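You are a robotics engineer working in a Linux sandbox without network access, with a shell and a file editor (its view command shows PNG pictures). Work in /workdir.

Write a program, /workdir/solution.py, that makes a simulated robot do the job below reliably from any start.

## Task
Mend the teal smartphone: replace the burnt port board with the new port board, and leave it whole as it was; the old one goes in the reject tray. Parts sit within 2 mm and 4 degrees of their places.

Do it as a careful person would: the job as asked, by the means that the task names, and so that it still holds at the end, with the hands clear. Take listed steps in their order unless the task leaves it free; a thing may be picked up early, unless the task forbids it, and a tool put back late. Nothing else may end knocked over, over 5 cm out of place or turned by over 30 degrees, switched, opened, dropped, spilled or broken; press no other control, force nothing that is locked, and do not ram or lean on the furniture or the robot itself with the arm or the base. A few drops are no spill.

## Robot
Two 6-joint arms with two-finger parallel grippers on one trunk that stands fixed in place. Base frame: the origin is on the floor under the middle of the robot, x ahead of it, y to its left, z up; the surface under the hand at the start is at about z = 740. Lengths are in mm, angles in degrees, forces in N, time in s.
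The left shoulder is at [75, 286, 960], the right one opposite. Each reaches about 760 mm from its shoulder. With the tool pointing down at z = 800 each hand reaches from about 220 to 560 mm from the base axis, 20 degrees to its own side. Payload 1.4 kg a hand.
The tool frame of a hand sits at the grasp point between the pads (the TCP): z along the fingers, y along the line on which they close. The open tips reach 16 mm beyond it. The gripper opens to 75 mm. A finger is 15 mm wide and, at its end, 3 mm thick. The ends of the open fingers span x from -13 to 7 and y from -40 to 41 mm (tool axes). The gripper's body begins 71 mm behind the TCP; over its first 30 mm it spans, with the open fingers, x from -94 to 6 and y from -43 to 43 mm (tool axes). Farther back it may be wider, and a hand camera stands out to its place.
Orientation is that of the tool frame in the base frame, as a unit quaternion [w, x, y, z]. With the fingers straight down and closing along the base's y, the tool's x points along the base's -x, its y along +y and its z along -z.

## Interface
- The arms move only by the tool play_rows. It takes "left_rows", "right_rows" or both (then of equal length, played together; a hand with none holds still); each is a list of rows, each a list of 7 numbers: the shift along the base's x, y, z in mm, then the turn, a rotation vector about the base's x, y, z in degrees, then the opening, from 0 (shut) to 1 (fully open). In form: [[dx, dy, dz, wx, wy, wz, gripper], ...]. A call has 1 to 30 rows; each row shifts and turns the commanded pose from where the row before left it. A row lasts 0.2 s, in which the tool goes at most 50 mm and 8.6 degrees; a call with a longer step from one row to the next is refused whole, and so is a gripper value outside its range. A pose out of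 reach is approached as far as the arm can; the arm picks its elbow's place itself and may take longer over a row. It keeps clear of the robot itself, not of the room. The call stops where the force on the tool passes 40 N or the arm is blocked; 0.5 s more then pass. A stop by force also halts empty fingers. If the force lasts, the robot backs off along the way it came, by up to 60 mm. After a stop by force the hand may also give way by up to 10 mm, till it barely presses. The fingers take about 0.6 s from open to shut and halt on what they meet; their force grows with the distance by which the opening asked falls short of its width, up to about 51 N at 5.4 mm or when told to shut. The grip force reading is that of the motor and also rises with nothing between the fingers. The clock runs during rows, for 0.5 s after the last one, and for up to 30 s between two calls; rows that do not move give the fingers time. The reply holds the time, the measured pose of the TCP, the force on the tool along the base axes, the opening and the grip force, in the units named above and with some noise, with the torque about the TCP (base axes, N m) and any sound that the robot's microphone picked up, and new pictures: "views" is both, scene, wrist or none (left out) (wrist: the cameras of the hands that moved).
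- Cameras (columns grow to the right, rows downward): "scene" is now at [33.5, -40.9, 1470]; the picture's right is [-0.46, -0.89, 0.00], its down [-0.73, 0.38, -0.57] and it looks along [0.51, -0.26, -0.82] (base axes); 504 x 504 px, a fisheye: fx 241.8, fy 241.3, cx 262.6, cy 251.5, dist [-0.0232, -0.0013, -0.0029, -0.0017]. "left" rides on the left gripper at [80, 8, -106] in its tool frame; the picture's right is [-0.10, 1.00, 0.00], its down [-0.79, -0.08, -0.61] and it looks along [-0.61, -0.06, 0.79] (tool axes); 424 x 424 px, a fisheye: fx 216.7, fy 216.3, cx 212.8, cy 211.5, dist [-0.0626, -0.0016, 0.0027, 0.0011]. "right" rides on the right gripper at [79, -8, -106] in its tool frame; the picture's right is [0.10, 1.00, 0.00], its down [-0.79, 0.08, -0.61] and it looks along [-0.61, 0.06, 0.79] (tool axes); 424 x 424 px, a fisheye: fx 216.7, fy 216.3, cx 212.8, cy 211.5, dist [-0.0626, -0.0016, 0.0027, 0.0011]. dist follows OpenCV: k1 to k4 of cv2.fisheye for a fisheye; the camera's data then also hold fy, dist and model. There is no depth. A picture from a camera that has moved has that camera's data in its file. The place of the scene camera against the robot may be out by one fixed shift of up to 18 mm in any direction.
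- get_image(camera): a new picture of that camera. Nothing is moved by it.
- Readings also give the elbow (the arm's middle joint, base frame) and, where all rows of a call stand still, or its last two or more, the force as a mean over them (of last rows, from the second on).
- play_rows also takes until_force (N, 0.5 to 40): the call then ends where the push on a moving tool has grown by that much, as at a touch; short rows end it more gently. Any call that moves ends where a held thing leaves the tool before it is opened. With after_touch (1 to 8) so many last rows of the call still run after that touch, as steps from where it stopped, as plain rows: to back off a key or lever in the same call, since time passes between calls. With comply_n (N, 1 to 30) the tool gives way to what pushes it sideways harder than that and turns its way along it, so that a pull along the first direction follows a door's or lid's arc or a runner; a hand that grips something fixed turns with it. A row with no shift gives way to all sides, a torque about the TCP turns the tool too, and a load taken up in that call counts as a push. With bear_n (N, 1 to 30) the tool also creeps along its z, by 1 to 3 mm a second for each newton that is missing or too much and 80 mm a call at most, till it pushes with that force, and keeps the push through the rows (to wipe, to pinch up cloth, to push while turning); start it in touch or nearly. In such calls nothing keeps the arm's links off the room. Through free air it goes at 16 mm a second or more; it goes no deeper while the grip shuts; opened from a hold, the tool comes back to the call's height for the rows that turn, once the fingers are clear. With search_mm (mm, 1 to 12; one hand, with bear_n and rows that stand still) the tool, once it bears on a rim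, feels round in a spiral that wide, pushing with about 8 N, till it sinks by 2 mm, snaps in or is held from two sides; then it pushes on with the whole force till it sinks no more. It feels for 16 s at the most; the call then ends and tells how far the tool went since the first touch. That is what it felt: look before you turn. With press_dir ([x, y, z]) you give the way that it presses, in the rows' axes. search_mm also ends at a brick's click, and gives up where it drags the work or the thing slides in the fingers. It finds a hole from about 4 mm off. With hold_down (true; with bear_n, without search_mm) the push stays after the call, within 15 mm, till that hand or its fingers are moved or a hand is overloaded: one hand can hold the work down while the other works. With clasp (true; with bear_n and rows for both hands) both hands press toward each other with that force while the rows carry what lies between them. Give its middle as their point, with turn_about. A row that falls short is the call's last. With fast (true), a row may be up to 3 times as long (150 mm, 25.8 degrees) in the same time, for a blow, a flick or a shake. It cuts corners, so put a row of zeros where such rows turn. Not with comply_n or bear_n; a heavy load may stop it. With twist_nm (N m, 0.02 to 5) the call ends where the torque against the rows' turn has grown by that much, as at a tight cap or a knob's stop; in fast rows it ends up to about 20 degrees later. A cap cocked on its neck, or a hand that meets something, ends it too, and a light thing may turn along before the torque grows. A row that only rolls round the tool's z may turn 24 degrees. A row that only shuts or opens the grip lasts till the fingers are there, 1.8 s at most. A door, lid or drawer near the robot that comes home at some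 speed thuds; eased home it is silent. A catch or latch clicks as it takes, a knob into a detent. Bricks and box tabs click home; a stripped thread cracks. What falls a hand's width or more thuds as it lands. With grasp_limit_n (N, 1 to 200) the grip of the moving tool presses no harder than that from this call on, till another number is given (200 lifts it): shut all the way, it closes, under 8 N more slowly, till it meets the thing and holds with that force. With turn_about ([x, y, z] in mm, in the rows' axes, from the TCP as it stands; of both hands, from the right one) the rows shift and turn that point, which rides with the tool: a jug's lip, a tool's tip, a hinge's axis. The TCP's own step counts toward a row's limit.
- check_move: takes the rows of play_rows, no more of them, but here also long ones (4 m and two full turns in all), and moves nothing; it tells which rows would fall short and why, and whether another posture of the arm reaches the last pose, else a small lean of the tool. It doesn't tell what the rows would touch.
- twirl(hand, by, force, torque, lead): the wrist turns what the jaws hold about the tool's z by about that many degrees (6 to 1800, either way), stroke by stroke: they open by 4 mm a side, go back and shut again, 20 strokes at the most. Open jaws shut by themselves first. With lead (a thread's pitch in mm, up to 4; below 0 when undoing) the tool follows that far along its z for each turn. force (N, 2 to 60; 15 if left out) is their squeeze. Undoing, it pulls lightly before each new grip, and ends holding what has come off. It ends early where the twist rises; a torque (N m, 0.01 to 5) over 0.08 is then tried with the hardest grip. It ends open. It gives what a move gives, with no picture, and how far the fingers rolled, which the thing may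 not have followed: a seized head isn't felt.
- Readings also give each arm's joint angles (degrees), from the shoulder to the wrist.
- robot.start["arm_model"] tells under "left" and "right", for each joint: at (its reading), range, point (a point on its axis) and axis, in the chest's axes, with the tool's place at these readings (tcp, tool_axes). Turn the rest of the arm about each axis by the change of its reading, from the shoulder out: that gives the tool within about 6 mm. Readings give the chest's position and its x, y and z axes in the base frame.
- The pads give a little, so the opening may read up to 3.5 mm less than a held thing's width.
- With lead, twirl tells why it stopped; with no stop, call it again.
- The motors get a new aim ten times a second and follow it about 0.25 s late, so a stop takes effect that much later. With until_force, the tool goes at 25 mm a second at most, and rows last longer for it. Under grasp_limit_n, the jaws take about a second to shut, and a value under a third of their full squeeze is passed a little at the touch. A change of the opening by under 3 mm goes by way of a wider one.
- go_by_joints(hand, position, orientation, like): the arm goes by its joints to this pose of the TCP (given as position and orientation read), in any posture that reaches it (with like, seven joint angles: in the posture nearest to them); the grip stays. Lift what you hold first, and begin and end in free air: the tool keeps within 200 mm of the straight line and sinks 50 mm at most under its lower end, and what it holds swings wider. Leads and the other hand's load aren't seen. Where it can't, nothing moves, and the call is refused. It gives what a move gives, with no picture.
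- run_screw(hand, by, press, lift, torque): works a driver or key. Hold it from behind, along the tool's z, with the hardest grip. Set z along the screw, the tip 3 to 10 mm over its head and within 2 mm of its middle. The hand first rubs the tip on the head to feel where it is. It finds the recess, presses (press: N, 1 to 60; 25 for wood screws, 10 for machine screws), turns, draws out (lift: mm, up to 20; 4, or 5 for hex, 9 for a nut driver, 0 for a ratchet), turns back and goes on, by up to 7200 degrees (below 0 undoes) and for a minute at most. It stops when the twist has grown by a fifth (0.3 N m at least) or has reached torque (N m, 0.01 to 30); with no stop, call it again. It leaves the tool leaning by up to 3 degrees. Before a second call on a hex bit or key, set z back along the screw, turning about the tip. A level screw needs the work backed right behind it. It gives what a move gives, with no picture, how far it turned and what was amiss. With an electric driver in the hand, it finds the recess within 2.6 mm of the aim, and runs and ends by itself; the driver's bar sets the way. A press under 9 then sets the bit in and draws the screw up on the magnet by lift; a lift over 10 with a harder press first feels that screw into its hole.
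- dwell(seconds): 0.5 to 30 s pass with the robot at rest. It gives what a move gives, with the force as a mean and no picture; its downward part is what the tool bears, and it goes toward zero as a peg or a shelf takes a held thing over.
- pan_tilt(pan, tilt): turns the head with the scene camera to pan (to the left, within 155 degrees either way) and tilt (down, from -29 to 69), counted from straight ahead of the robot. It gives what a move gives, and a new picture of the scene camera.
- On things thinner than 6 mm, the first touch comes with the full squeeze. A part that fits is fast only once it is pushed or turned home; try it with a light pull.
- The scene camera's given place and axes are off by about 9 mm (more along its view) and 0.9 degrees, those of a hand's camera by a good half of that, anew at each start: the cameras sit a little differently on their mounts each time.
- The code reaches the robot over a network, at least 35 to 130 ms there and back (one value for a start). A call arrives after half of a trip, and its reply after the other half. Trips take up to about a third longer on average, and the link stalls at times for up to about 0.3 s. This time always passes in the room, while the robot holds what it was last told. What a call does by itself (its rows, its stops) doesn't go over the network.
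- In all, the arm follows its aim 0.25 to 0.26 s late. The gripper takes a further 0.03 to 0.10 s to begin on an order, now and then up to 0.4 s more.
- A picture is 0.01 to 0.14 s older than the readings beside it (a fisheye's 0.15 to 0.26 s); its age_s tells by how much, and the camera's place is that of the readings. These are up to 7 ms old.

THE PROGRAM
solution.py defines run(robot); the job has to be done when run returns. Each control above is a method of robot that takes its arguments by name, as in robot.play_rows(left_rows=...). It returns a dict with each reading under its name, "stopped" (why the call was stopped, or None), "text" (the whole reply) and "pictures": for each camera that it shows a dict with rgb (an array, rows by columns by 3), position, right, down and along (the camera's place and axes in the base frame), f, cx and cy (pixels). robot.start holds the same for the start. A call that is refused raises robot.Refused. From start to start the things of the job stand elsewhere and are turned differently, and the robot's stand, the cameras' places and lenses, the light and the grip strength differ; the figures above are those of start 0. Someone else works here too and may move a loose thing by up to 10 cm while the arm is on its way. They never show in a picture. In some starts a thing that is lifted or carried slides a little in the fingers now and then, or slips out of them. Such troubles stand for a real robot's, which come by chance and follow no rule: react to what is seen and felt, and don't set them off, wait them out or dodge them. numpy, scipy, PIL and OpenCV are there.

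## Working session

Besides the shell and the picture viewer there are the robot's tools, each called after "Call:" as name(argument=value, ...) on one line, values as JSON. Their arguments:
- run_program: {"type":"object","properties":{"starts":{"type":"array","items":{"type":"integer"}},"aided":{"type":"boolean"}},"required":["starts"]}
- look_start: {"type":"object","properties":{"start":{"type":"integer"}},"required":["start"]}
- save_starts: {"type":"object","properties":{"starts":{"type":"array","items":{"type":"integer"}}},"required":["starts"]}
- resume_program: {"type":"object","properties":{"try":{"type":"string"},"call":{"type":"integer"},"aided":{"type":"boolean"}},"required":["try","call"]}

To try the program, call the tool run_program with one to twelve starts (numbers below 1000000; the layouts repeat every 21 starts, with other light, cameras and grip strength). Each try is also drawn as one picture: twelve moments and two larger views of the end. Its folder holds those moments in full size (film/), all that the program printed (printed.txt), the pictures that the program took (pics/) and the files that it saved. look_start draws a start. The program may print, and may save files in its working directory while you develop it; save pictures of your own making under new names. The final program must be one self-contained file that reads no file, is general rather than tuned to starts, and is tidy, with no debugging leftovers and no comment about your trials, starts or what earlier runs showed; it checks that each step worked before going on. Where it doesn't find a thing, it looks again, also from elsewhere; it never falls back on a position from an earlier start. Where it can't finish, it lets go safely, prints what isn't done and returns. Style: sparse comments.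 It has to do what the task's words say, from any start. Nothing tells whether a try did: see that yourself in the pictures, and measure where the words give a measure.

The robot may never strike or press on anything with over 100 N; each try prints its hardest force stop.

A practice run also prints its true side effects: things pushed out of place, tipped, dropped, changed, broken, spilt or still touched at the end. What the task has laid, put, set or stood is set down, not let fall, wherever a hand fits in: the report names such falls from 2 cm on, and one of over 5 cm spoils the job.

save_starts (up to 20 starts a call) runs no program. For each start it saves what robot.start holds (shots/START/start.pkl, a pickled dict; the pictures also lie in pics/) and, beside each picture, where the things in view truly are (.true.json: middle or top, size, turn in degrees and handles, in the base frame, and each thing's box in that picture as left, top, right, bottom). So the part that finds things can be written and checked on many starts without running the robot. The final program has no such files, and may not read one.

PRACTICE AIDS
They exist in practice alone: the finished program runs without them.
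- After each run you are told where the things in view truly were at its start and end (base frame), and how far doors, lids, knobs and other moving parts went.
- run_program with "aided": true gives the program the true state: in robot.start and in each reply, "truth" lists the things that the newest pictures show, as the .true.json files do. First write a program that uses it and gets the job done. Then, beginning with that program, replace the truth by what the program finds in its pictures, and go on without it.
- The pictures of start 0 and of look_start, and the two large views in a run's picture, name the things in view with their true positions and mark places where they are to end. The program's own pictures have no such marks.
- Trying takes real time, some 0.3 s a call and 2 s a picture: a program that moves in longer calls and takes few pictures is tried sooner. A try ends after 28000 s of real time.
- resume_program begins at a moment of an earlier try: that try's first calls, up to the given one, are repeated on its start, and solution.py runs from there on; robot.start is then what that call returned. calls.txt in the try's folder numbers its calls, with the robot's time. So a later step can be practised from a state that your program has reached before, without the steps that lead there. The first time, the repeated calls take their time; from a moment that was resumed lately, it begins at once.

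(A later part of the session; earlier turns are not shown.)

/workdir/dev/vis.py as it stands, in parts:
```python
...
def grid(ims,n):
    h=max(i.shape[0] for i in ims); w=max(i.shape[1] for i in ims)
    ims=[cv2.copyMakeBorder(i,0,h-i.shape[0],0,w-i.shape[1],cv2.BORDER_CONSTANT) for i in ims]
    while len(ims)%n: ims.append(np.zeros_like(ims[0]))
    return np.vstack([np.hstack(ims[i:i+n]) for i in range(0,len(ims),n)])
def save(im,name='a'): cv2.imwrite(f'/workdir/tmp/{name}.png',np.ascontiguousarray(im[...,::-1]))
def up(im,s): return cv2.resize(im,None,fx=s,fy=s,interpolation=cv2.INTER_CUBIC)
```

Call:
run_program(starts=[5], aided=true)

```text
start 5: the program ran to its end; ended at 56 s after 54 calls; force stops 0; side effects: none; picture: runs/004_start5/film.png
truly, at the start (base frame, mm): new port board middle [335.0, 50.0, 759.0], turned -90.0 degrees; back cover middle [405.0, -115.0, 782.0], turned -90.0 degrees; scrap top [440.0, 90.0, 752.0], turned -90.0 degrees; phone holder middle [405.0, -115.0, 761.0], turned -90.0 degrees; blue job board middle [385.0, -115.0, 772.0], turned -90.0 degrees; reject tray middle [440.0, 90.0, 759.0], turned -90.0 degrees; folded blue t-shirt middle [301.0, 399.0, 769.0], turned -179.0 degrees; folded blue t-shirt middle [305.0, 393.0, 749.0], turned 179.0 degrees; blue t-shirt middle [512.0, -545.0, 796.0], its own corners (two of the hem, then the upper outer ends) [[449.0, -605.0, 745.0], [497.0, -598.0, 745.0], [631.0, -550.0, 745.0], [512.0, -640.0, 745.0]], the middle of its top edge [579.0, -540.0, 815.0], 11% lying open; phone repair leaflet middle [691.0, -18.0, 873.0], turned -90.0 degrees; wash tub middle [521.0, -545.0, 762.0], turned 90.0 degrees
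truly, at the end (base frame, mm): new port board middle [335.0, 50.0, 759.0], turned -90.0 degrees; back cover middle [405.0, -115.0, 782.0], turned -90.0 degrees; scrap top [440.0, 90.0, 752.0], turned -90.0 degrees; reject tray middle [440.0, 90.0, 759.0], turned -90.0 degrees; phone holder middle [405.0, -115.0, 761.0], turned -90.0 degrees; blue job board middle [385.0, -115.0, 772.0], turned -90.0 degrees; folded blue t-shirt middle [301.0, 399.0, 769.0], turned -179.0 degrees; folded blue t-shirt middle [305.0, 393.0, 749.0], turned 179.0 degrees; phone repair leaflet middle [691.0, -18.0, 873.0], turned -90.0 degrees; red t-shirt middle [600.0, 449.0, 788.0], its own corners (two of the hem, then the upper outer ends) [[714.0, 400.0, 746.0], [594.0, 406.0, 746.0], [616.0, 357.0, 746.0], [697.0, 487.0, 777.0]], the middle of its top edge [652.0, 464.0, 824.0], 12% lying open; wash tub middle [602.0, 458.0, 762.0], turned 90.0 degrees
, -115.0, 782.0], 'size': [160.0, 75.0, 29.0], 'yaw': -90.0, 'tilt': 0, 'foot_top_z': [767.0, 796.0]}, {'name': 'scrap', 'top': [440.0, 90.0, 752.0], 'size': [104.0, 79.0], 'yaw': -90.0}, {'name': 'phone holder', 'centre': [405.0, -115.0, 761.0], 'size': [200.0, 115.0, 25.0], 'yaw': -90.0, 'tilt': 0, 'foot_top_z': [748.0, 773.0]}, {'name': 'blue job board', 'centre': [385.0, -115.0, 772.0], 'size': [580.0, 235.0, 64.0], 'yaw': -90.0, 'tilt': 0, 'foot_top_z': [740.0, 804.0]}, {'name': 'reject tray', 'centre': [440.0, 90.0, 759.0], 'size': [110.0, 85.0, 22.0], 'yaw': -90.0, 'tilt': 0, 'foot_top_z': [748.0, 770.0]}, {'name': 'phone repair leaflet', 'centre': [691.0, -18.0, 873.0], 'size': [420.0, 193.0, 265.0], 'yaw': -90.0, 'tilt': 0, 'foot_top_z': [740.0, 1005.0]}, {'name': 'folded blue t-shirt', 'centre': [301.0, 399.0, 769.0], 'size':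 [286.0, 372.0, 20.0], 'yaw': -179.0, 'tilt': 0, 'foot_top_z': [760.0, 779.0]}, {'name': 'folded blue t-shirt', 'centre': [305.0, 393.0, 749.0], 'size': [286.0, 372.0, 20.0], 'yaw': 179.0, 'tilt': 0, 'foot_top_z': [736.0, 762.0]}, {'name': 'red t-shirt', 'centre': [600.0, 449.0, 788.0], 'corners': [[503.0, 372.0, 753.0], [688.0, 369.0, 753.0], [699.0, 550.0, 747.0], [542.0, 560.0, 806.0]], 'top_z': 859.0, 'own_corners': [[714.0, 400.0, 746.0], [594.0, 406.0, 746.0], [616.0, 357.0, 746.0], [697.0, 487.0, 777.0]], 'lies_open': 0.12, 'neck': [652.0, 464.0, 824.0]}, {'name': 'blue t-shirt', 'centre': [512.0, -545.0, 796.0], 'corners': [[417.0, -474.0, 780.0], [430.0, -644.0, 751.0], [637.0, -577.0, 750.0], [573.0, -444.0, 760.0]], 'top_z': 900.0, 'own_corners': [[449.0, -605.0, 745.0], [497.0, -598.0, 745.0], [631.0, -550.0, 745.0], [512.0, -640.0, 745.0]], 'lies_open': 0.11, 'neck': [579.0, -540.0, 815.0]}, {'name': 'wash tub', 'centre': [602.0, 458.0, 762.0], 'size': [248.0, 295.0, 45.0], 'yaw': 90.0, 'tilt': 0, 'foot_top_z': [740.0, 785.0]}, {'name': 'wash tub', 'centre': [521.0, -545.0, 762.0], 'size': [240.0, 265.0, 45.0], 'yaw': 90.0, 'tilt': 0, 'foot_top_z': [740.0, 785.0]}]
 right t 51.3 cmd [405. -55. 850.] err [ 1.5 -5.1 -7.8] rerr [ 0.3  0.8 -1.1] F [4.0, 1.8, -0.4] w 74.8 0.1 None
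 right t 53.0 cmd [405. -55. 810.] err [ 4.2 -1.3  6.9] rerr [ 1.6 -0.6 -1.1] F [0.2, -0.3, 2.1] w 74.8 0.1 None
 right t 54.6 cmd [405. -10. 810.] err [ 3.8 -3.1  3.6] rerr [ 1.5 -0.5 -0.3] F [-4.7, -4.3, -0.7] w 74.8 0.0 None
 right t 56.1 cmd [405.  20. 810.] err [ 2.3 -2.1  2.2] rerr [ 1.5 -0.3 -0.2] F [-4.5, -5.4, -1.0] w 74.8 0.1 None
```

```bash
cd /workdir; cut -c1-220 runs/004_start5/printed.txt;  python3 - <<'E'
import sys; sys.path.insert(0,'dev')
from vis import *
L=pickle.load(open('runs/004_start5/log.pkl','rb'))
ims=[r['pictures']['right']['rgb'][::-1,::-1] for t,r in L if t=='a']
save(grid(ims[:8],4))
E
```

```text
 left t 2.4 cmd [ 280.  300. 1000.] err [ 1.2  1.5 -5.1] rerr [0.8 0.6 0.2] F [-0.3, -0.9, -2.4] w 75.0 0.0 None
 right t 4.7 cmd [ 405. -115.  900.] err [-2.8 -1.2  1.7] rerr [0.3 0.  0. ] F [-7.4, -4.2, -2.1] w 75.0 0.1 None
 right t 6.5 cmd [ 405. -115.  830.] err [1.1 0.3 7.2] rerr [ 0.7 -0.5 -0.2] F [0.3, -0.2, 0.5] w 75.0 0.0 None
 right t 8.1 cmd [ 402. -115.  800.] err [ 3.3  0.5 12.3] rerr [ 0.8 -0.6 -0.1] F [2.4, 0.3, 6.0] w 53.0 0.0 None
 right t 9.6 cmd [ 402. -115.  789.] err [ 3.3  0.4 22.5] rerr [ 0.8 -0.6 -0.1] F [1.7, 0.6, 10.6] w 53.0 0.1 None
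 right t 11.8 cmd [ 402. -115.  789.] err [ 4.6  3.9 22.9] rerr [ 1.3 -1.1 -0.2] F [1.8, 0.6, 9.5] w 0.0 43.8 None
 right t 13.1 cmd [ 402. -115.  793.] err [ 4.8  3.5 19. ] rerr [ 1.3 -1.1 -0.2] F [-0.1, 0.6, 7.8] w 0.0 44.4 None
 right t 14.2 cmd [ 402. -115.  797.] err [ 4.6  3.8 15.3] rerr [ 1.3 -1.1 -0.2] F [1.6, 0.7, 6.8] w 0.0 43.7 None
 right t 15.4 cmd [ 402. -115.  801.] err [ 4.3  4.4 11.3] rerr [ 1.3 -1.1 -0.2] F [0.2, 0.2, 4.5] w 0.0 43.1 None
 right t 16.6 cmd [ 402. -115.  805.] err [4.2 4.3 7.5] rerr [ 1.3 -1.1 -0.2] F [0.3, 0.0, 3.7] w 0.0 43.8 None
 right t 17.8 cmd [ 402. -115.  809.] err [4.  4.1 3.8] rerr [ 1.3 -1.  -0.2] F [0.9, -0.6, 2.3] w 0.0 43.6 None
 right t 18.9 cmd [ 402. -115.  813.] err [1.1 2.5 0.6] rerr [ 0.9 -0.3 -0.2] F [-1.1, 0.2, -0.1] w 0.0 43.8 None
 right t 20.1 cmd [ 402. -115.  817.] err [-2.   1.1 -2.7] rerr [ 0.6  0.3 -0.2] F [-0.9, -0.9, -1.3] w 0.0 43.6 None
 right t 21.3 cmd [ 402. -115.  821.] err [-3.9  0.2 -5.7] rerr [ 0.3  0.9 -0.2] F [-1.4, -0.1, -1.0] w 0.0 44.0 None
 right t 22.4 cmd [ 402. -115.  825.] err [-3.7 -0.1 -7.4] rerr [ 0.2  1.1 -0.2] F [-1.2, 0.1, -1.2] w 0.0 44.1 None
 right t 23.6 cmd [ 402. -115.  829.] err [-4.3 -0.2 -8.5] rerr [ 0.1  1.3 -0.2] F [0.0, -0.1, -1.4] w 0.0 43.6 None
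 right t 24.8 cmd [ 402. -115.  833.] err [-4.7  0.1 -8.6] rerr [ 0.1  1.3 -0.1] F [-0.7, 0.9, -1.8] w 0.0 44.0 None
 right t 26.0 cmd [ 402. -115.  837.] err [-3.7  0.6 -9.3] rerr [ 0.1  1.3 -0.1] F [-1.1, -0.8, -2.3] w 0.0 43.1 None
 right t 27.2 cmd [ 400. -115.  860.] err [-4.1 -0.5 -8.1] rerr [ 0.1  1.1 -0.1] F [0.9, 0.5, -1.8] w 0.0 43.6 None
 right t 29.7 cmd [ 380. -310.  860.] err [ 0.6  2.2 -2.1] rerr [ 0.2  0.7 -0.3] F [4.1, 0.7, 0.2] w 0.0 43.3 None
 right t 31.1 cmd [ 380. -310.  800.] err [1.3 1.9 6. ] rerr [ 0.1 -0.7 -0.3] F [0.2, 0.7, 0.8] w 0.0 43.8 None
   >> ["stopped in row 12 (right hand): the force on the tool changed by as much as was asked; the commanded pose now lies on the row's line, as far along as the tool got"]
 right t 34.2 cmd [ 380. -310.  740.] err [ 3.1  1.8 23.8] rerr [ 0.1 -0.5 -0.3] F [-0.3, 0.4, 0.4] w 0.0 43.6 stopped in row 12 (right hand): the force on the tool changed by as much as was asked; the commanded pose now
 right t 36.2 cmd [ 383.1 -308.2  763.8] err [ 2.3 -4.2  1.1] rerr [-0.7 -0.9 -0.1] F [1.4, -1.0, 0.7] w 52.8 0.0 None
 right t 37.9 cmd [ 383.1 -308.2  853.8] err [-2.7 -2.8 -6.3] rerr [-0.1  0.2 -0.2] F [-0.7, 0.5, -1.7] w 74.8 0.1 None
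 right t 40.9 cmd [405. -55. 850.] err [ 3.7 -3.1  1.2] rerr [ 1.  -1.1  0.1] F [-3.2, -2.9, -0.2] w 74.8 0.0 None
 right t 42.5 cmd [405. -55. 810.] err [ 5.7 -0.6  6.5] rerr [ 1.3 -1.4  0. ] F [1.6, -0.7, 1.2] w 74.8 0.1 None
 right t 44.2 cmd [450. -55. 810.] err [2.5 1.1 2.3] rerr [ 1.  -1.1 -0.3] F [-9.3, -4.4, 0.1] w 74.8 0.1 None
 right t 45.6 cmd [480. -55. 810.] err [3.1 1.1 3. ] rerr [ 0.8 -1.4 -0.3] F [-6.1, -2.3, 0.0] w 74.8 0.1 None
 right t 47.5 cmd [ 480. -115.  820.] err [ 0.5  2.7 -6.8] rerr [ 0.  -0.1 -0.5] F [5.3, 2.9, 0.4] w 74.8 0.1 None
[{'name': 'new port board', 'centre': [335.0, 50.0, 759.0], 'size': [20.0, 46.0, 3.0], 'yaw': -90.0, 'tilt': 0, 'foot_top_z': [757.0, 760.0]}, {'name': 'back cover', 'centre': [405.0, -115.0, 782.0], 'size': [160.0, 75.0
 right t 51.3 cmd [405. -55. 850.] err [ 1.5 -5.1 -7.8] rerr [ 0.3  0.8 -1.1] F [4.0, 1.8, -0.4] w 74.8 0.1 None
 right t 53.0 cmd [405. -55. 810.] err [ 4.2 -1.3  6.9] rerr [ 1.6 -0.6 -1.1] F [0.2, -0.3, 2.1] w 74.8 0.1 None
 right t 54.6 cmd [405. -10. 810.] err [ 3.8 -3.1  3.6] rerr [ 1.5 -0.5 -0.3] F [-4.7, -4.3, -0.7] w 74.8 0.0 None
 right t 56.1 cmd [405.  20. 810.] err [ 2.3 -2.1  2.2] rerr [ 1.5 -0.3 -0.2] F [-4.5, -5.4, -1.0] w 74.8 0.1 None
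```

View /workdir/tmp/a.png

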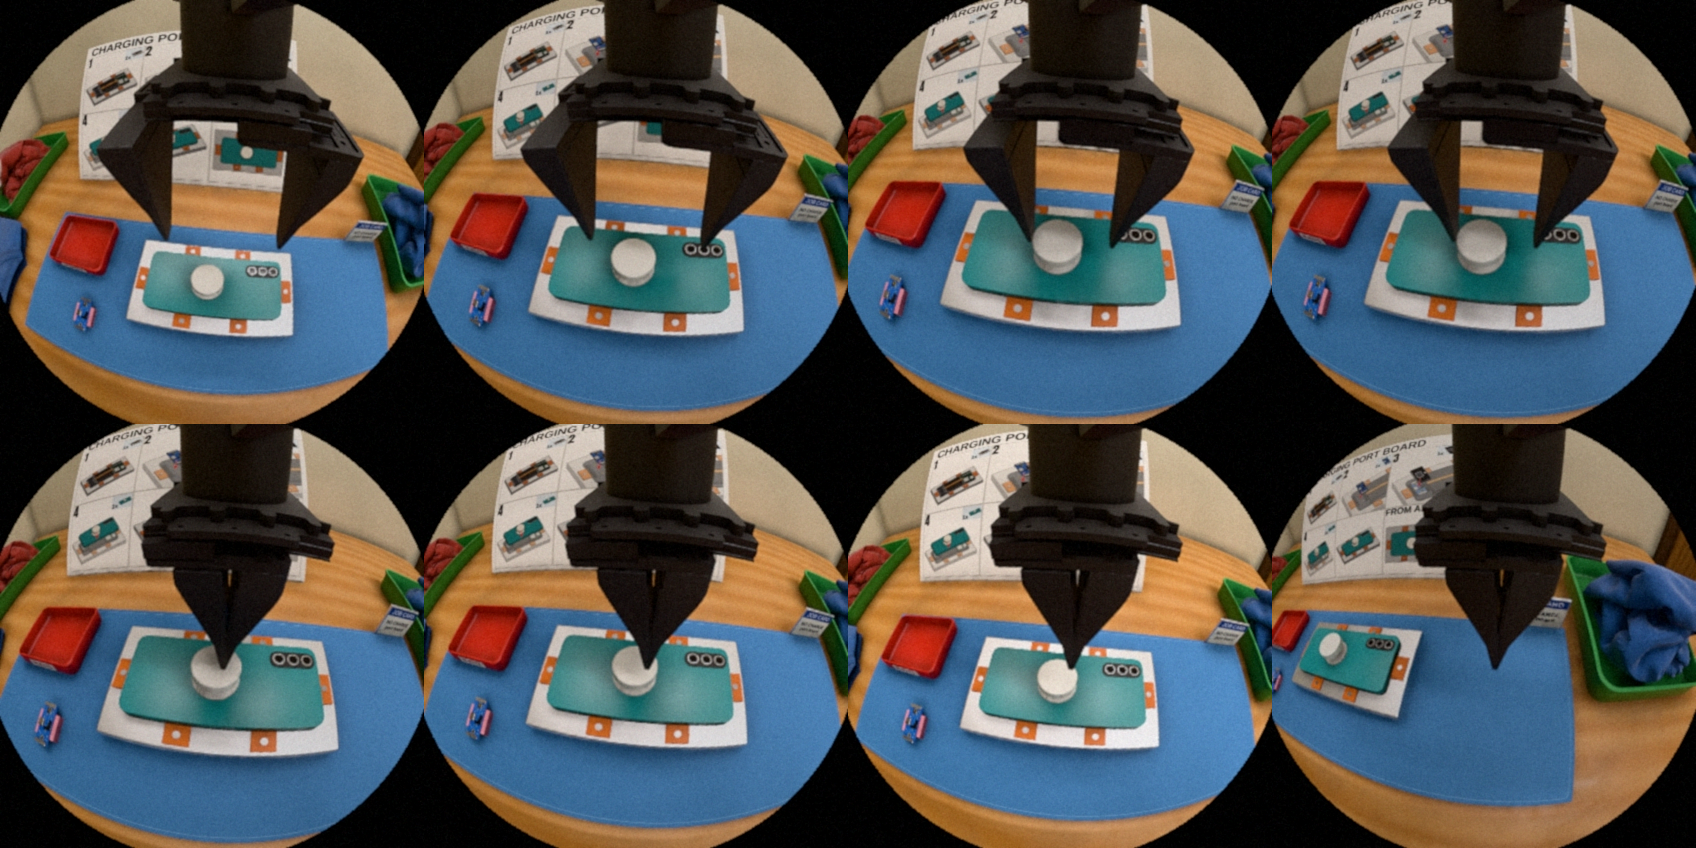

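```bash
cd /workdir; python3 - <<'E'
import sys; sys.path.insert(0,'dev')
from vis import *
L=pickle.load(open('runs/004_start5/log.pkl','rb'))
ims=[r['pictures']['right']['rgb'][::-1,::-1] for t,r in L if t=='in']
save(grid([up(ims[i][130:410,70:400],2.8) for i in (1,3,4,8)],2))
E
```

```text
(no output)
```

View /workdir/tmp/a.png

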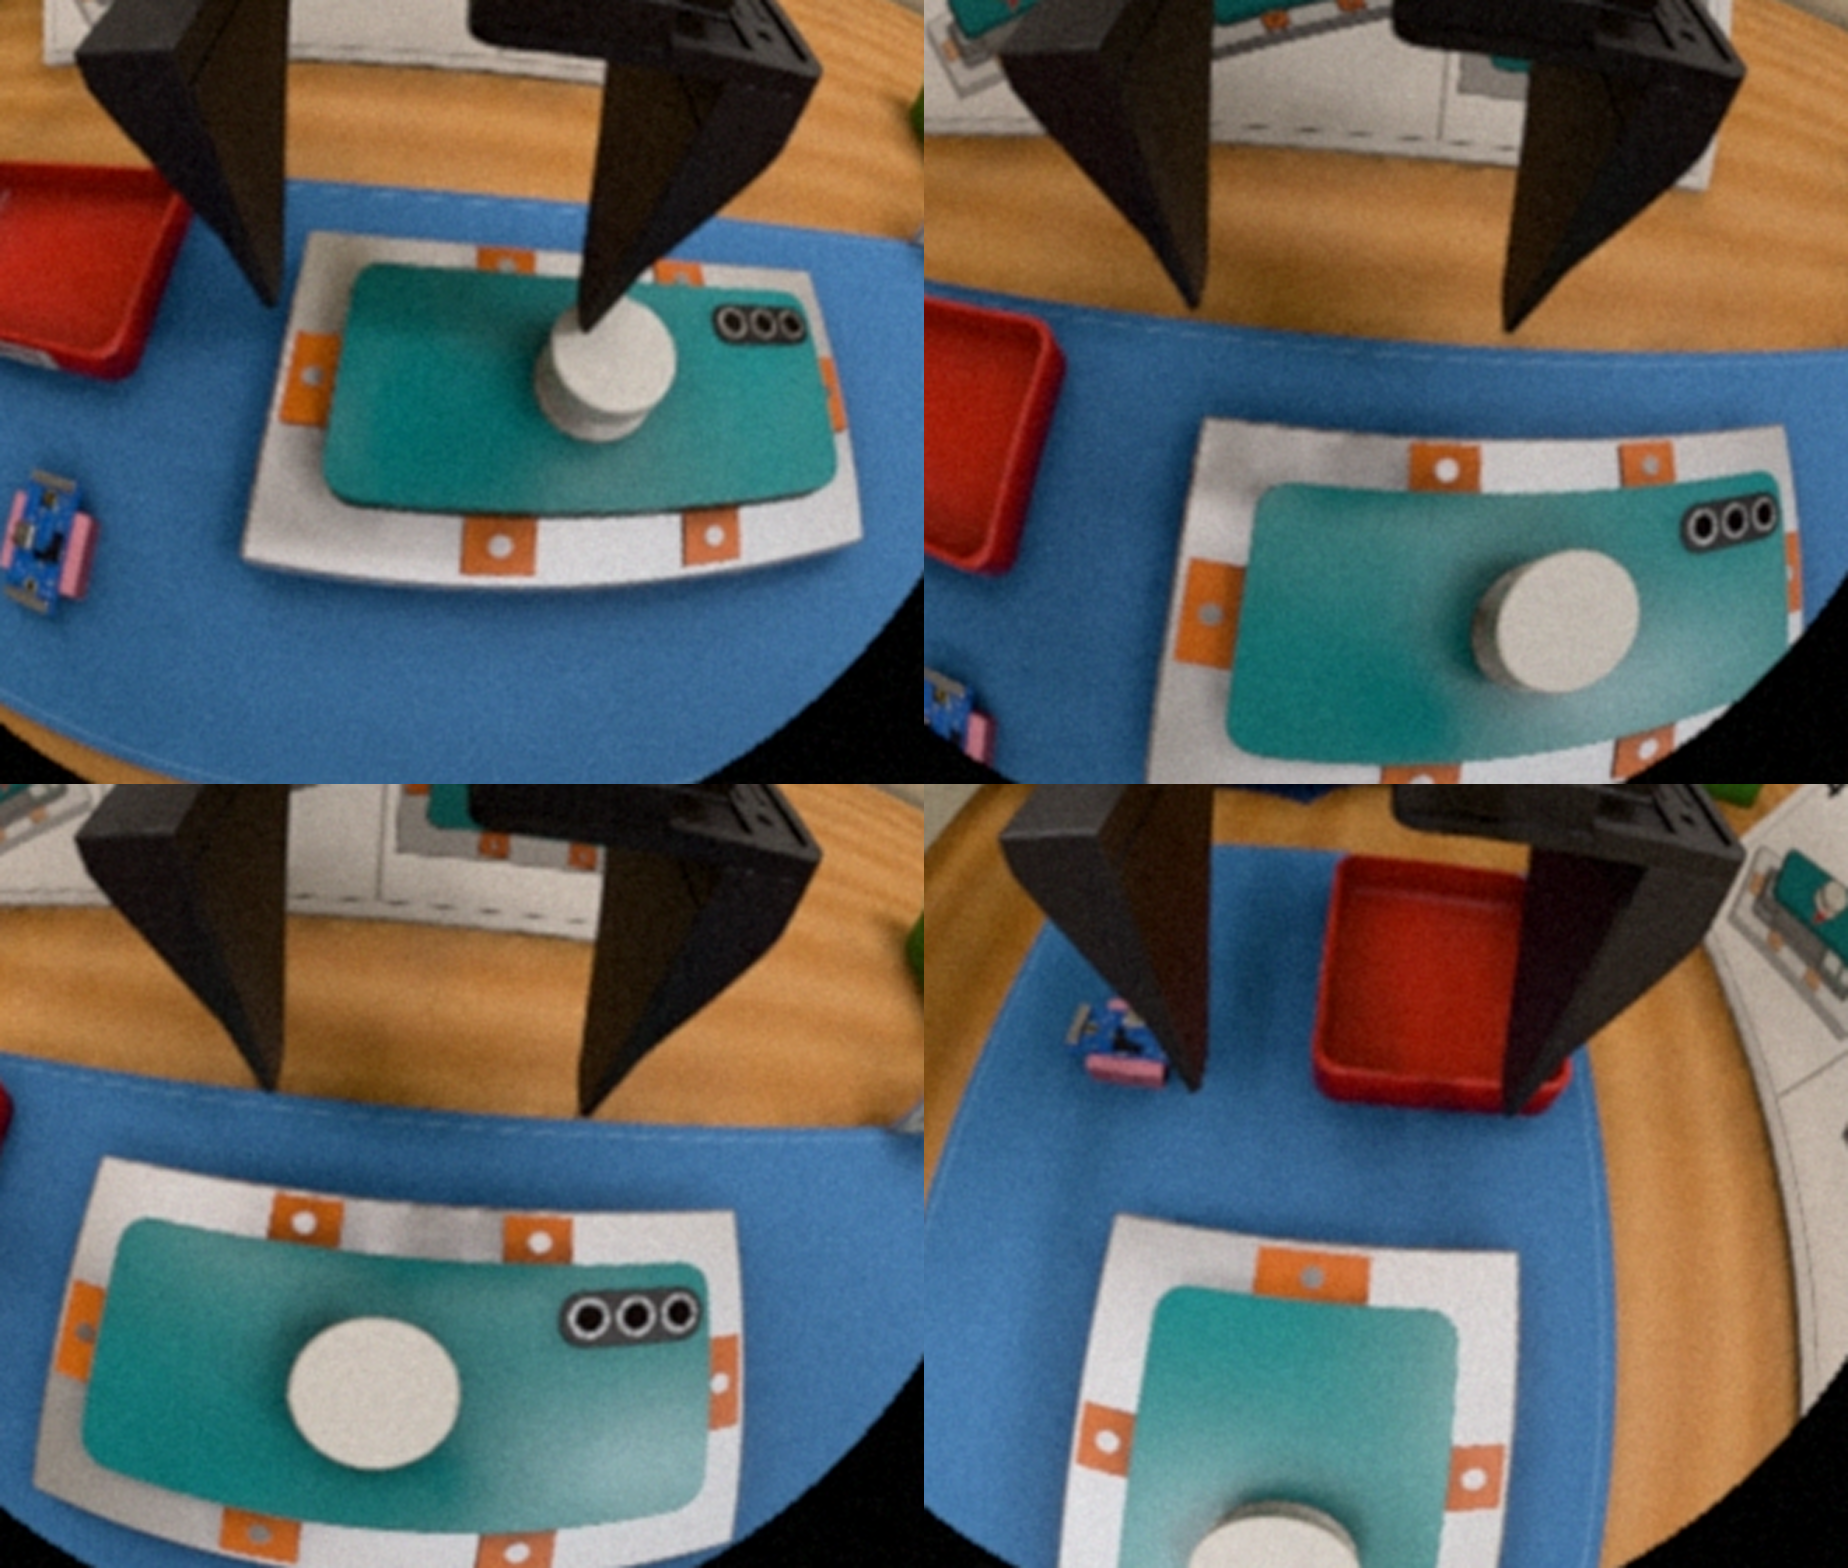

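```bash
cd /workdir; cat > dev/trk.py <<'E'
import numpy as np, cv2
from scipy.spatial.transform import Rotation as Rot
def rv(v): return Rot.from_rotvec(np.radians(np.asarray(v, float))).as_matrix()
def logR(R): return np.degrees(Rot.from_matrix(R).as_rotvec())
def pose(p=(0,0,0), R=np.eye(3)):
    T = np.eye(4); T[:3,:3] = R; T[:3,3] = p
    return T
inv = np.linalg.inv
def apply(T, P): return np.asarray(P, float) @ T[:3,:3].T + T[:3,3]
def cam_pose(pic):
    R = np.array([pic['right'], pic['down'], pic['along']]).T
    u, _, vt = np.linalg.svd(R)
    return pose(pic['position'], u @ vt)
def pixel(pic, X):
    r = np.hypot(X[...,0], X[...,1]) + 1e-9
    th = np.arctan2(r, X[...,2]); k = pic['dist']; t2 = th*th
    d = th*(1+t2*(k[0]+t2*(k[1]+t2*(k[2]+t2*k[3]))))/r
    return np.stack([pic['f']*d*X[...,0]+pic['cx'], pic['fy']*d*X[...,1]+pic['cy']], -1)
def ray(pic, uv):
    uv=np.asarray(uv,float)
    x=(uv[...,0]-pic['cx'])/pic['f']; y=(uv[...,1]-pic['cy'])/pic['fy']
    d=np.hypot(x,y)+1e-9; th=d.copy(); k=pic['dist']
    for _ in range(8):
        t2=th*th; th=d/(1+t2*(k[0]+t2*(k[1]+t2*(k[2]+t2*k[3]))))
    return np.stack([np.sin(th)*x/d,np.sin(th)*y/d,np.cos(th)],-1)
def sample(img, uv):
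    uv = uv.astype(np.float32); sh = uv.shape[:-1]
    uv = uv.reshape(sh[0], -1, 2)
    return cv2.remap(img, uv[...,0], uv[...,1], cv2.INTER_LINEAR).reshape(sh + img.shape[2:])
def flat(pic, T, c, w, h, s, img=None):
    """T: object in camera. top view, up=+x, left=+y"""
    Y, X = np.meshgrid(w/2-np.arange(int(w*s))/s, h/2-np.arange(int(h*s))/s)
    P = np.stack([X, Y, 0*X], -1) + c
    uv = pixel(pic, apply(T, P)).astype(np.float32)
    return cv2.remap(pic['rgb'] if img is None else img, uv[...,0], uv[...,1], cv2.INTER_CUBIC)
# edge rows: x y z, outward nx ny nz, colour weights (inside minus outside)
def seg(a, b, out, col, n):
    a, b = np.array(a, float), np.array(b, float)
    t = (np.arange(n)[:,None]+0.5)/n
    return np.hstack([a+t*(b-a), np.tile(out, (n,1)), np.tile(col, (n,1))])
def arc(c, r, a0, a1, col, n):
    a = np.radians(a0+(np.arange(n)+0.5)/n*(a1-a0))
    d = np.stack([np.cos(a), np.sin(a), 0*a], -1)
    return np.hstack([np.array(c)+r*d, d, np.tile(col, (n,1))])
def geom(pic, T, E):
    tan = np.cross([0,0,1.], E[:,3:6])
    p = pixel(pic, apply(T, E[:,:3]))
    t = pixel(pic, apply(T, E[:,:3]+0.2*tan))-p
    o = pixel(pic, apply(T, E[:,:3]+0.2*E[:,3:6]))-p
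    t /= np.linalg.norm(t, axis=1, keepdims=True)
    n = np.stack([t[:,1], -t[:,0]], -1)
    n *= np.sign((n*o).sum(1, keepdims=True))
    return p, t, n
def search(pic, T, E, r, mask=None):
    img = pic['rgb'].astype(np.float32)
    p, t, n = geom(pic, T, E)
    s = np.arange(-r-1.5, r+1.51, 0.5)
    uv = p[:,None,None]+s[None,:,None,None]*n[:,None,None]+np.array([-1,0,1.])[None,None,:,None]*t[:,None,None]
    prof = (sample(img, uv).mean(2)*E[:,None,6:9]).sum(-1)
    g = prof[:,:-4]+prof[:,1:-3]-prof[:,3:-1]-prof[:,4:]
    ss = s[2:-2]
    k = np.argmax((g*np.exp(-0.5*(ss/(1.2*r))**2))[:,1:-1], 1)+1
    i = np.arange(len(E))
    a, b, c = g[i,k-1], g[i,k], g[i,k+1]
    d = ss[k]+0.5*np.clip(0.5*(a-c)/np.minimum(a-2*b+c, -1e-6), -1, 1)
    ok = (np.hypot(p[:,0]-212, p[:,1]-212) < 205) & (b > 12)
    if mask is not None: ok &= sample(mask, p[:,None])[:,0] < 0.5
    return p+d[:,None]*n, n, ok*np.minimum(b/40, 1), b
def nudge(T, x, c):
    return T @ pose(c + x[:3], rv(x[3:])) @ pose(-c)
def track(pic, T, E, ranges=(8,6,4,3,2,2), mask=None, sig=(30,30,30,10,10,10)):
    c = E[:,:3].mean(0); x = np.zeros(6); T0 = T; sig=np.array(sig,float)
    for r in ranges:
        q, n, w, b = search(pic, nudge(T0,x,c), E, r, mask)
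        f = lambda x: ((pixel(pic, apply(nudge(T0,x,c), E[:,:3]))-q)*n).sum(1)
        for _ in range(3):
            e = f(x)
            J = np.stack([(f(x+0.01*v)-e)/0.01 for v in np.eye(6)], 1)
            ww = w/(1+(e/(0.25*r))**2)**2
            H = J.T@(J*ww[:,None])+np.diag(1/sig**2)
            x = x-np.linalg.solve(H, J.T@(ww*e)+x/sig**2)
    e = f(x); good = (w > 0) & (np.abs(e) < 0.7)
    return nudge(T0,x,c), good.mean(), (q,n,w,e)
def draw(pic, T, E, s=3, info=None, crop=None):
    im = cv2.resize(pic['rgb'], None, fx=s, fy=s, interpolation=cv2.INTER_CUBIC)
    p = (pixel(pic, apply(T, E[:,:3]))+0.5)*s-0.5
    for i,a in enumerate(p):
        col = (255,255,0) if info is None else ((0,255,0) if info[2][i]>0 and abs(info[3][i])<0.7 else (255,0,255))
        cv2.circle(im, (int(round(a[0])), int(round(a[1]))), 1, col, -1)
    if crop:
        lo=np.clip(p.min(0)-crop,0,None).astype(int); hi=(p.max(0)+crop).astype(int)
        im=im[lo[1]:hi[1],lo[0]:hi[0]]
    return im[::-1,::-1]
E
cat > dev/ba1.py <<'E'
import sys; sys.path.insert(0,'dev')
from trk import *
from vis import grid, save, up
import pickle
L=pickle.load(open('runs/004_start5/log.pkl','rb'))
P=[r['pictures']['right'] for t,r in L if t in('in','a')]
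ims=[]
for i in (0,1,13,15,16,18):
    p=P[i]; T=inv(cam_pose(p))@pose([405,-115,0])
    im=flat(p,T,[0,0,762],260,180,3)
    cv2.rectangle(im,(90,int((90-57.5)*3)),(690,int((90+57.5)*3)),(255,0,0),1)
    ims.append(im)
save(grid(ims,2))
E
python3 dev/ba1.py
```

```text
(no output)
```

View /workdir/tmp/a.png

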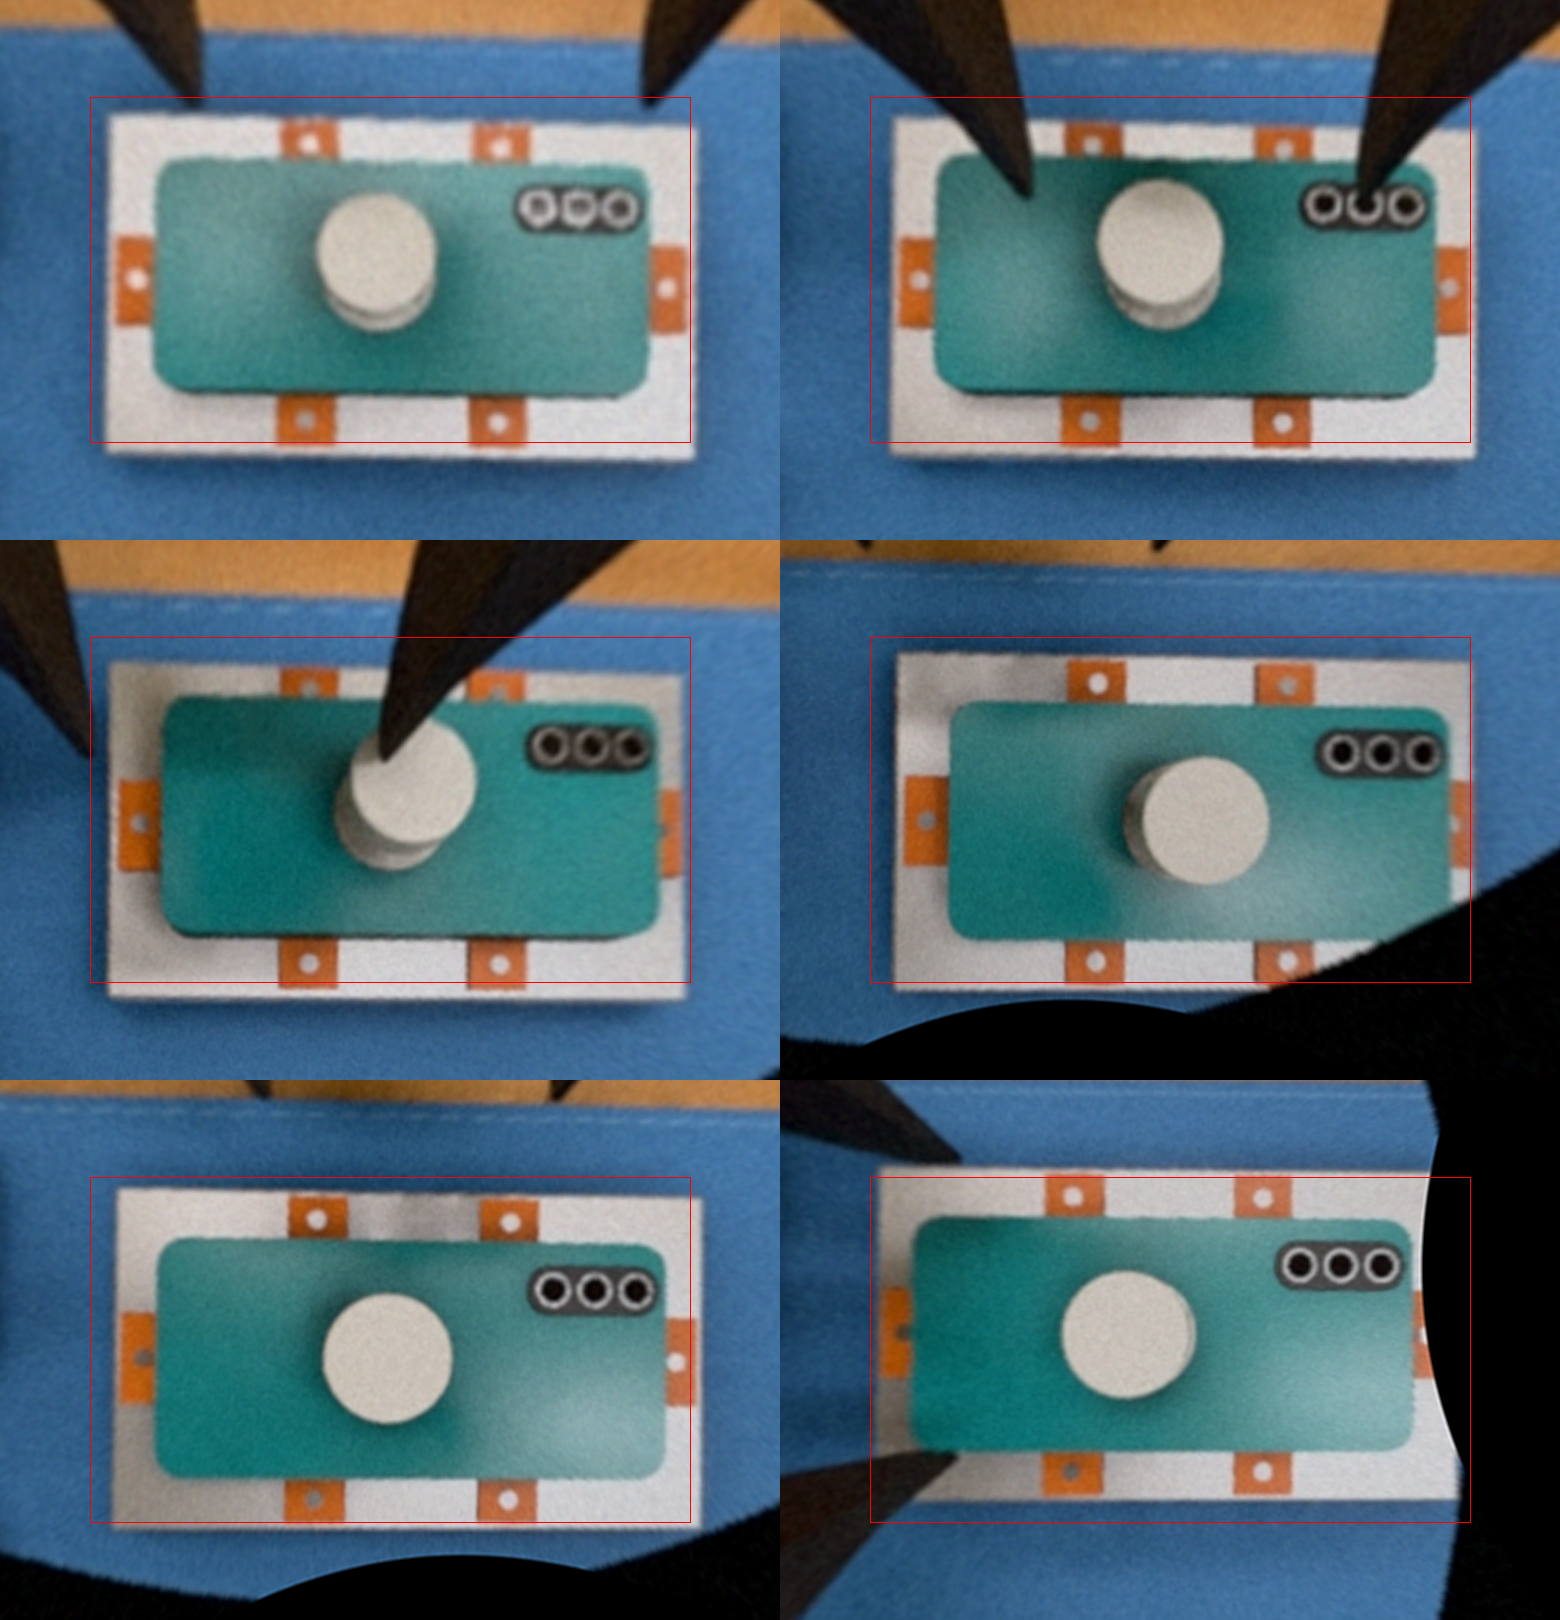

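```bash
cd /workdir; cat > dev/ba.py <<'E'
from trk import *
from scipy.optimize import least_squares
def bundle(model, par, free, pics, Ts, rounds=(6,4,3,2,2), masks=None, extra=None):
    """model(par, cam position in object frame) -> edges, valid"""
    par=dict(par); Ts=list(Ts)
    for r in rounds:
        obs=[]
        for k,(p,T) in enumerate(zip(pics,Ts)):
            cam=inv(T)[:3,3]
            E,ok=model(par,cam)
            q,n,w,b=search(p,T,E,r,None if masks is None else masks[k])
            obs.append((q,n,w*ok,cam))
        x=np.zeros(len(free)+6*len(pics)); nf=len(free)
        c=np.array([0,0,770.])
        for it in range(4):
            H=np.eye(len(x))*1e-3; g=np.zeros(len(x)); es=[]
            for k,(p,T) in enumerate(zip(pics,Ts)):
                q,n,w,cam=obs[k]
                def f(par,T,E=None):
                    E=model(par,cam)[0] if E is None else E
                    return ((pixel(p,apply(T,E[:,:3]))-q)*n).sum(1)
                E=model(par,cam)[0]
                e=f(par,T,E)
                J=np.zeros((len(e),len(x)))
                for j,nm in enumerate(free): J[:,j]=(f({**par,nm:par[nm]+0.01},T)-e)/0.01
                for j in range(6): J[:,nf+6*k+j]=(f(par,nudge(T,0.01*np.eye(6)[j],c),E)-e)/0.01
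                ww=w/(1+(e/(0.3*r))**2)**2
                H+=J.T@(J*ww[:,None]); g+=J.T@(ww*e); es.append(e[w>0])
            d=-np.linalg.solve(H,g)
            for j,nm in enumerate(free): par[nm]+=d[j]
            Ts=[nudge(T,d[nf+6*k:nf+6*k+6],c) for k,T in enumerate(Ts)]
        es=np.concatenate(es)
        print(r,'mad',np.median(np.abs(es)).round(3),'inl',(np.abs(es)<0.7).mean().round(2))
    sd=np.sqrt(np.diag(np.linalg.inv(H)))*0.25
    print({k:(round(float(par[k]),2),round(float(sd[i]),2)) for i,k in enumerate(free)})
    return par,Ts
E
cat > dev/ba1.py <<'E'
import sys; sys.path.insert(0,'dev')
from ba import *
from vis import grid, save, up
import pickle
L=pickle.load(open('runs/004_start5/log.pkl','rb'))
P=[r['pictures']['right'] for t,r in L if t in('in','a')]
P=[P[i] for i in (0,1,2,5,6,12,13,14,15,16,17,18,19)]
Wh=[1,0,0]; Or=[0.3,-.2,-1]; Te=[-1,0.2,0.2]
def model(q,cam):
    E=[];ok=[]
    def add(e,v=True): E.append(e); ok.append(np.broadcast_to(v,len(e)))
    z=q['zp']; hx,hy=q['hx'],q['hy']
    for s in (1,-1):
        add(seg([s*hx,-98,z],[s*hx,98,z],[s,0,0],Wh,50), s*cam[0]<hx+20)
        add(seg([-55,s*hy,z],[55,s*hy,z],[0,s,0],Wh,30), s*cam[1]<hy+20)
        zc=q['zc']
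        for y in (q['yc'],-q['yc']):
            add(seg([s*q['xo'],y-8,zc],[s*q['xo'],y+8,zc],[s,0,0],Or,6))
            for u in (1,-1): add(seg([s*47,y+u*q['wc'],zc],[s*53,y+u*q['wc'],zc],[0,u,0],Or,4))
        add(seg([-13,s*q['yo'],zc],[13,s*q['yo'],zc],[0,s,0],Or,8))
        for u in (1,-1): add(seg([u*q['we'],s*88,zc],[u*q['we'],s*95,zc],[u,0,0],Or,4))
        z2=q['zt']; r=q['r']; cx,cy=q['cx'],q['cy']
        add(seg([s*cx,-70,z2],[s*cx,70,z2],[s,0,0],Te,40), s*cam[0]<cx)
        add(seg([-28,s*cy,z2],[28,s*cy,z2],[0,s,0],Te,16), s*cam[1]<cy)
    for a,(sx,sy) in zip((0,90,180,270),((1,1),(-1,1),(-1,-1),(1,-1))):
        e=arc([sx*(cx-r),sy*(cy-r),z2],r,a,a+90,Te,5); add(e,((cam-e[:,:3])*e[:,3:6]).sum(1)<0)
    e=arc([q['kx'],q['ky'],796],q['kr'],0,360,Wh,40); add(e,((cam-e[:,:3])*e[:,3:6]).sum(1)<3)
    return np.vstack(E),np.concatenate(ok)
par=dict(zp=758,hx=57.5,hy=100,zc=763,yc=32,wc=10,xo=55,yo=97,we=15,zt=775,r=9,cx=37.5,cy=80,kx=0,ky=8,kr=16)
Ts=[]
for p in P:
    T=inv(cam_pose(p))@pose([400,-119,0])
    E,ok=model(par,inv(T)[:3,3])
    T,g,info=track(p,T,E[ok],(10,8,6,4,3)); Ts.append(T); print(g)
free=[k for k in par if k not in ('hx','hy')]
par,Ts=bundle(model,par,free,P,Ts)
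for p,T in zip(P,Ts):
    D=cam_pose(p)@T; print(apply(D,[0,0,770]).round(1),logR(D[:3,:3]).round(2))
ims=[]
for p,T in list(zip(P,Ts))[::2]:
    E,ok=model(par,inv(T)[:3,3]); ims.append(draw(p,T,E[ok],3,crop=20))
save(grid(ims,3))
E
python3 dev/ba1.py
```

```text
0.6504854368932039
0.5650969529085873
0.5041551246537396
0.4919093851132686
0.5275080906148867
0.6629526462395543
0.5766016713091922
0.6074074074074074
0.5012345679012346
0.5714285714285714
0.5441176470588235
0.25
0.3728813559322034
6 mad 0.135 inl 0.94
4 mad 0.121 inl 0.98
3 mad 0.118 inl 0.99
2 mad 0.115 inl 0.99
2 mad 0.115 inl 0.99
{'zp': (763.16, 0.09), 'zc': (765.7, 0.08), 'yc': (32.2, 0.02), 'wc': (9.99, 0.01), 'xo': (54.45, 0.02), 'yo': (96.21, 0.04), 'we': (15.09, 0.02), 'zt': (774.95, 0.09), 'r': (9.75, 0.07), 'cx': (37.71, 0.02), 'cy': (80.49, 0.03), 'kx': (-0.11, 0.03), 'ky': (7.99, 0.02), 'kr': (17.55, 0.02)}
[ 400.9 -119.4  763.5] [ 1.1   0.57 -0.62]
[ 400.7 -120.8  763.6] [ 1.33  0.7  -0.33]
[ 400.9 -120.9  763.5] [ 1.36  0.6  -0.28]
[ 400.2 -121.6  764.5] [ 1.24  0.7  -0.38]
[ 399.9 -120.8  764.4] [ 1.25  0.69 -0.32]
[ 399.7 -120.4  762.4] [ 1.23  0.76 -0.28]
[ 400.3 -120.4  762.9] [ 1.21  0.82 -0.3 ]
[ 401.  -122.7  762.9] [ 1.11  0.85 -0.46]
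[ 400.9 -122.6  763.9] [ 1.03  1.16 -0.55]
[ 401.8 -122.5  765.2] [ 1.27  0.72 -0.54]
[ 410.3 -114.   762.3] [ 1.16  0.93 -0.23]
[ 410.4 -113.8  762.1] [ 1.17  0.94 -0.22]
[ 409.7 -114.1  762.2] [ 0.95  1.16 -0.27]
```

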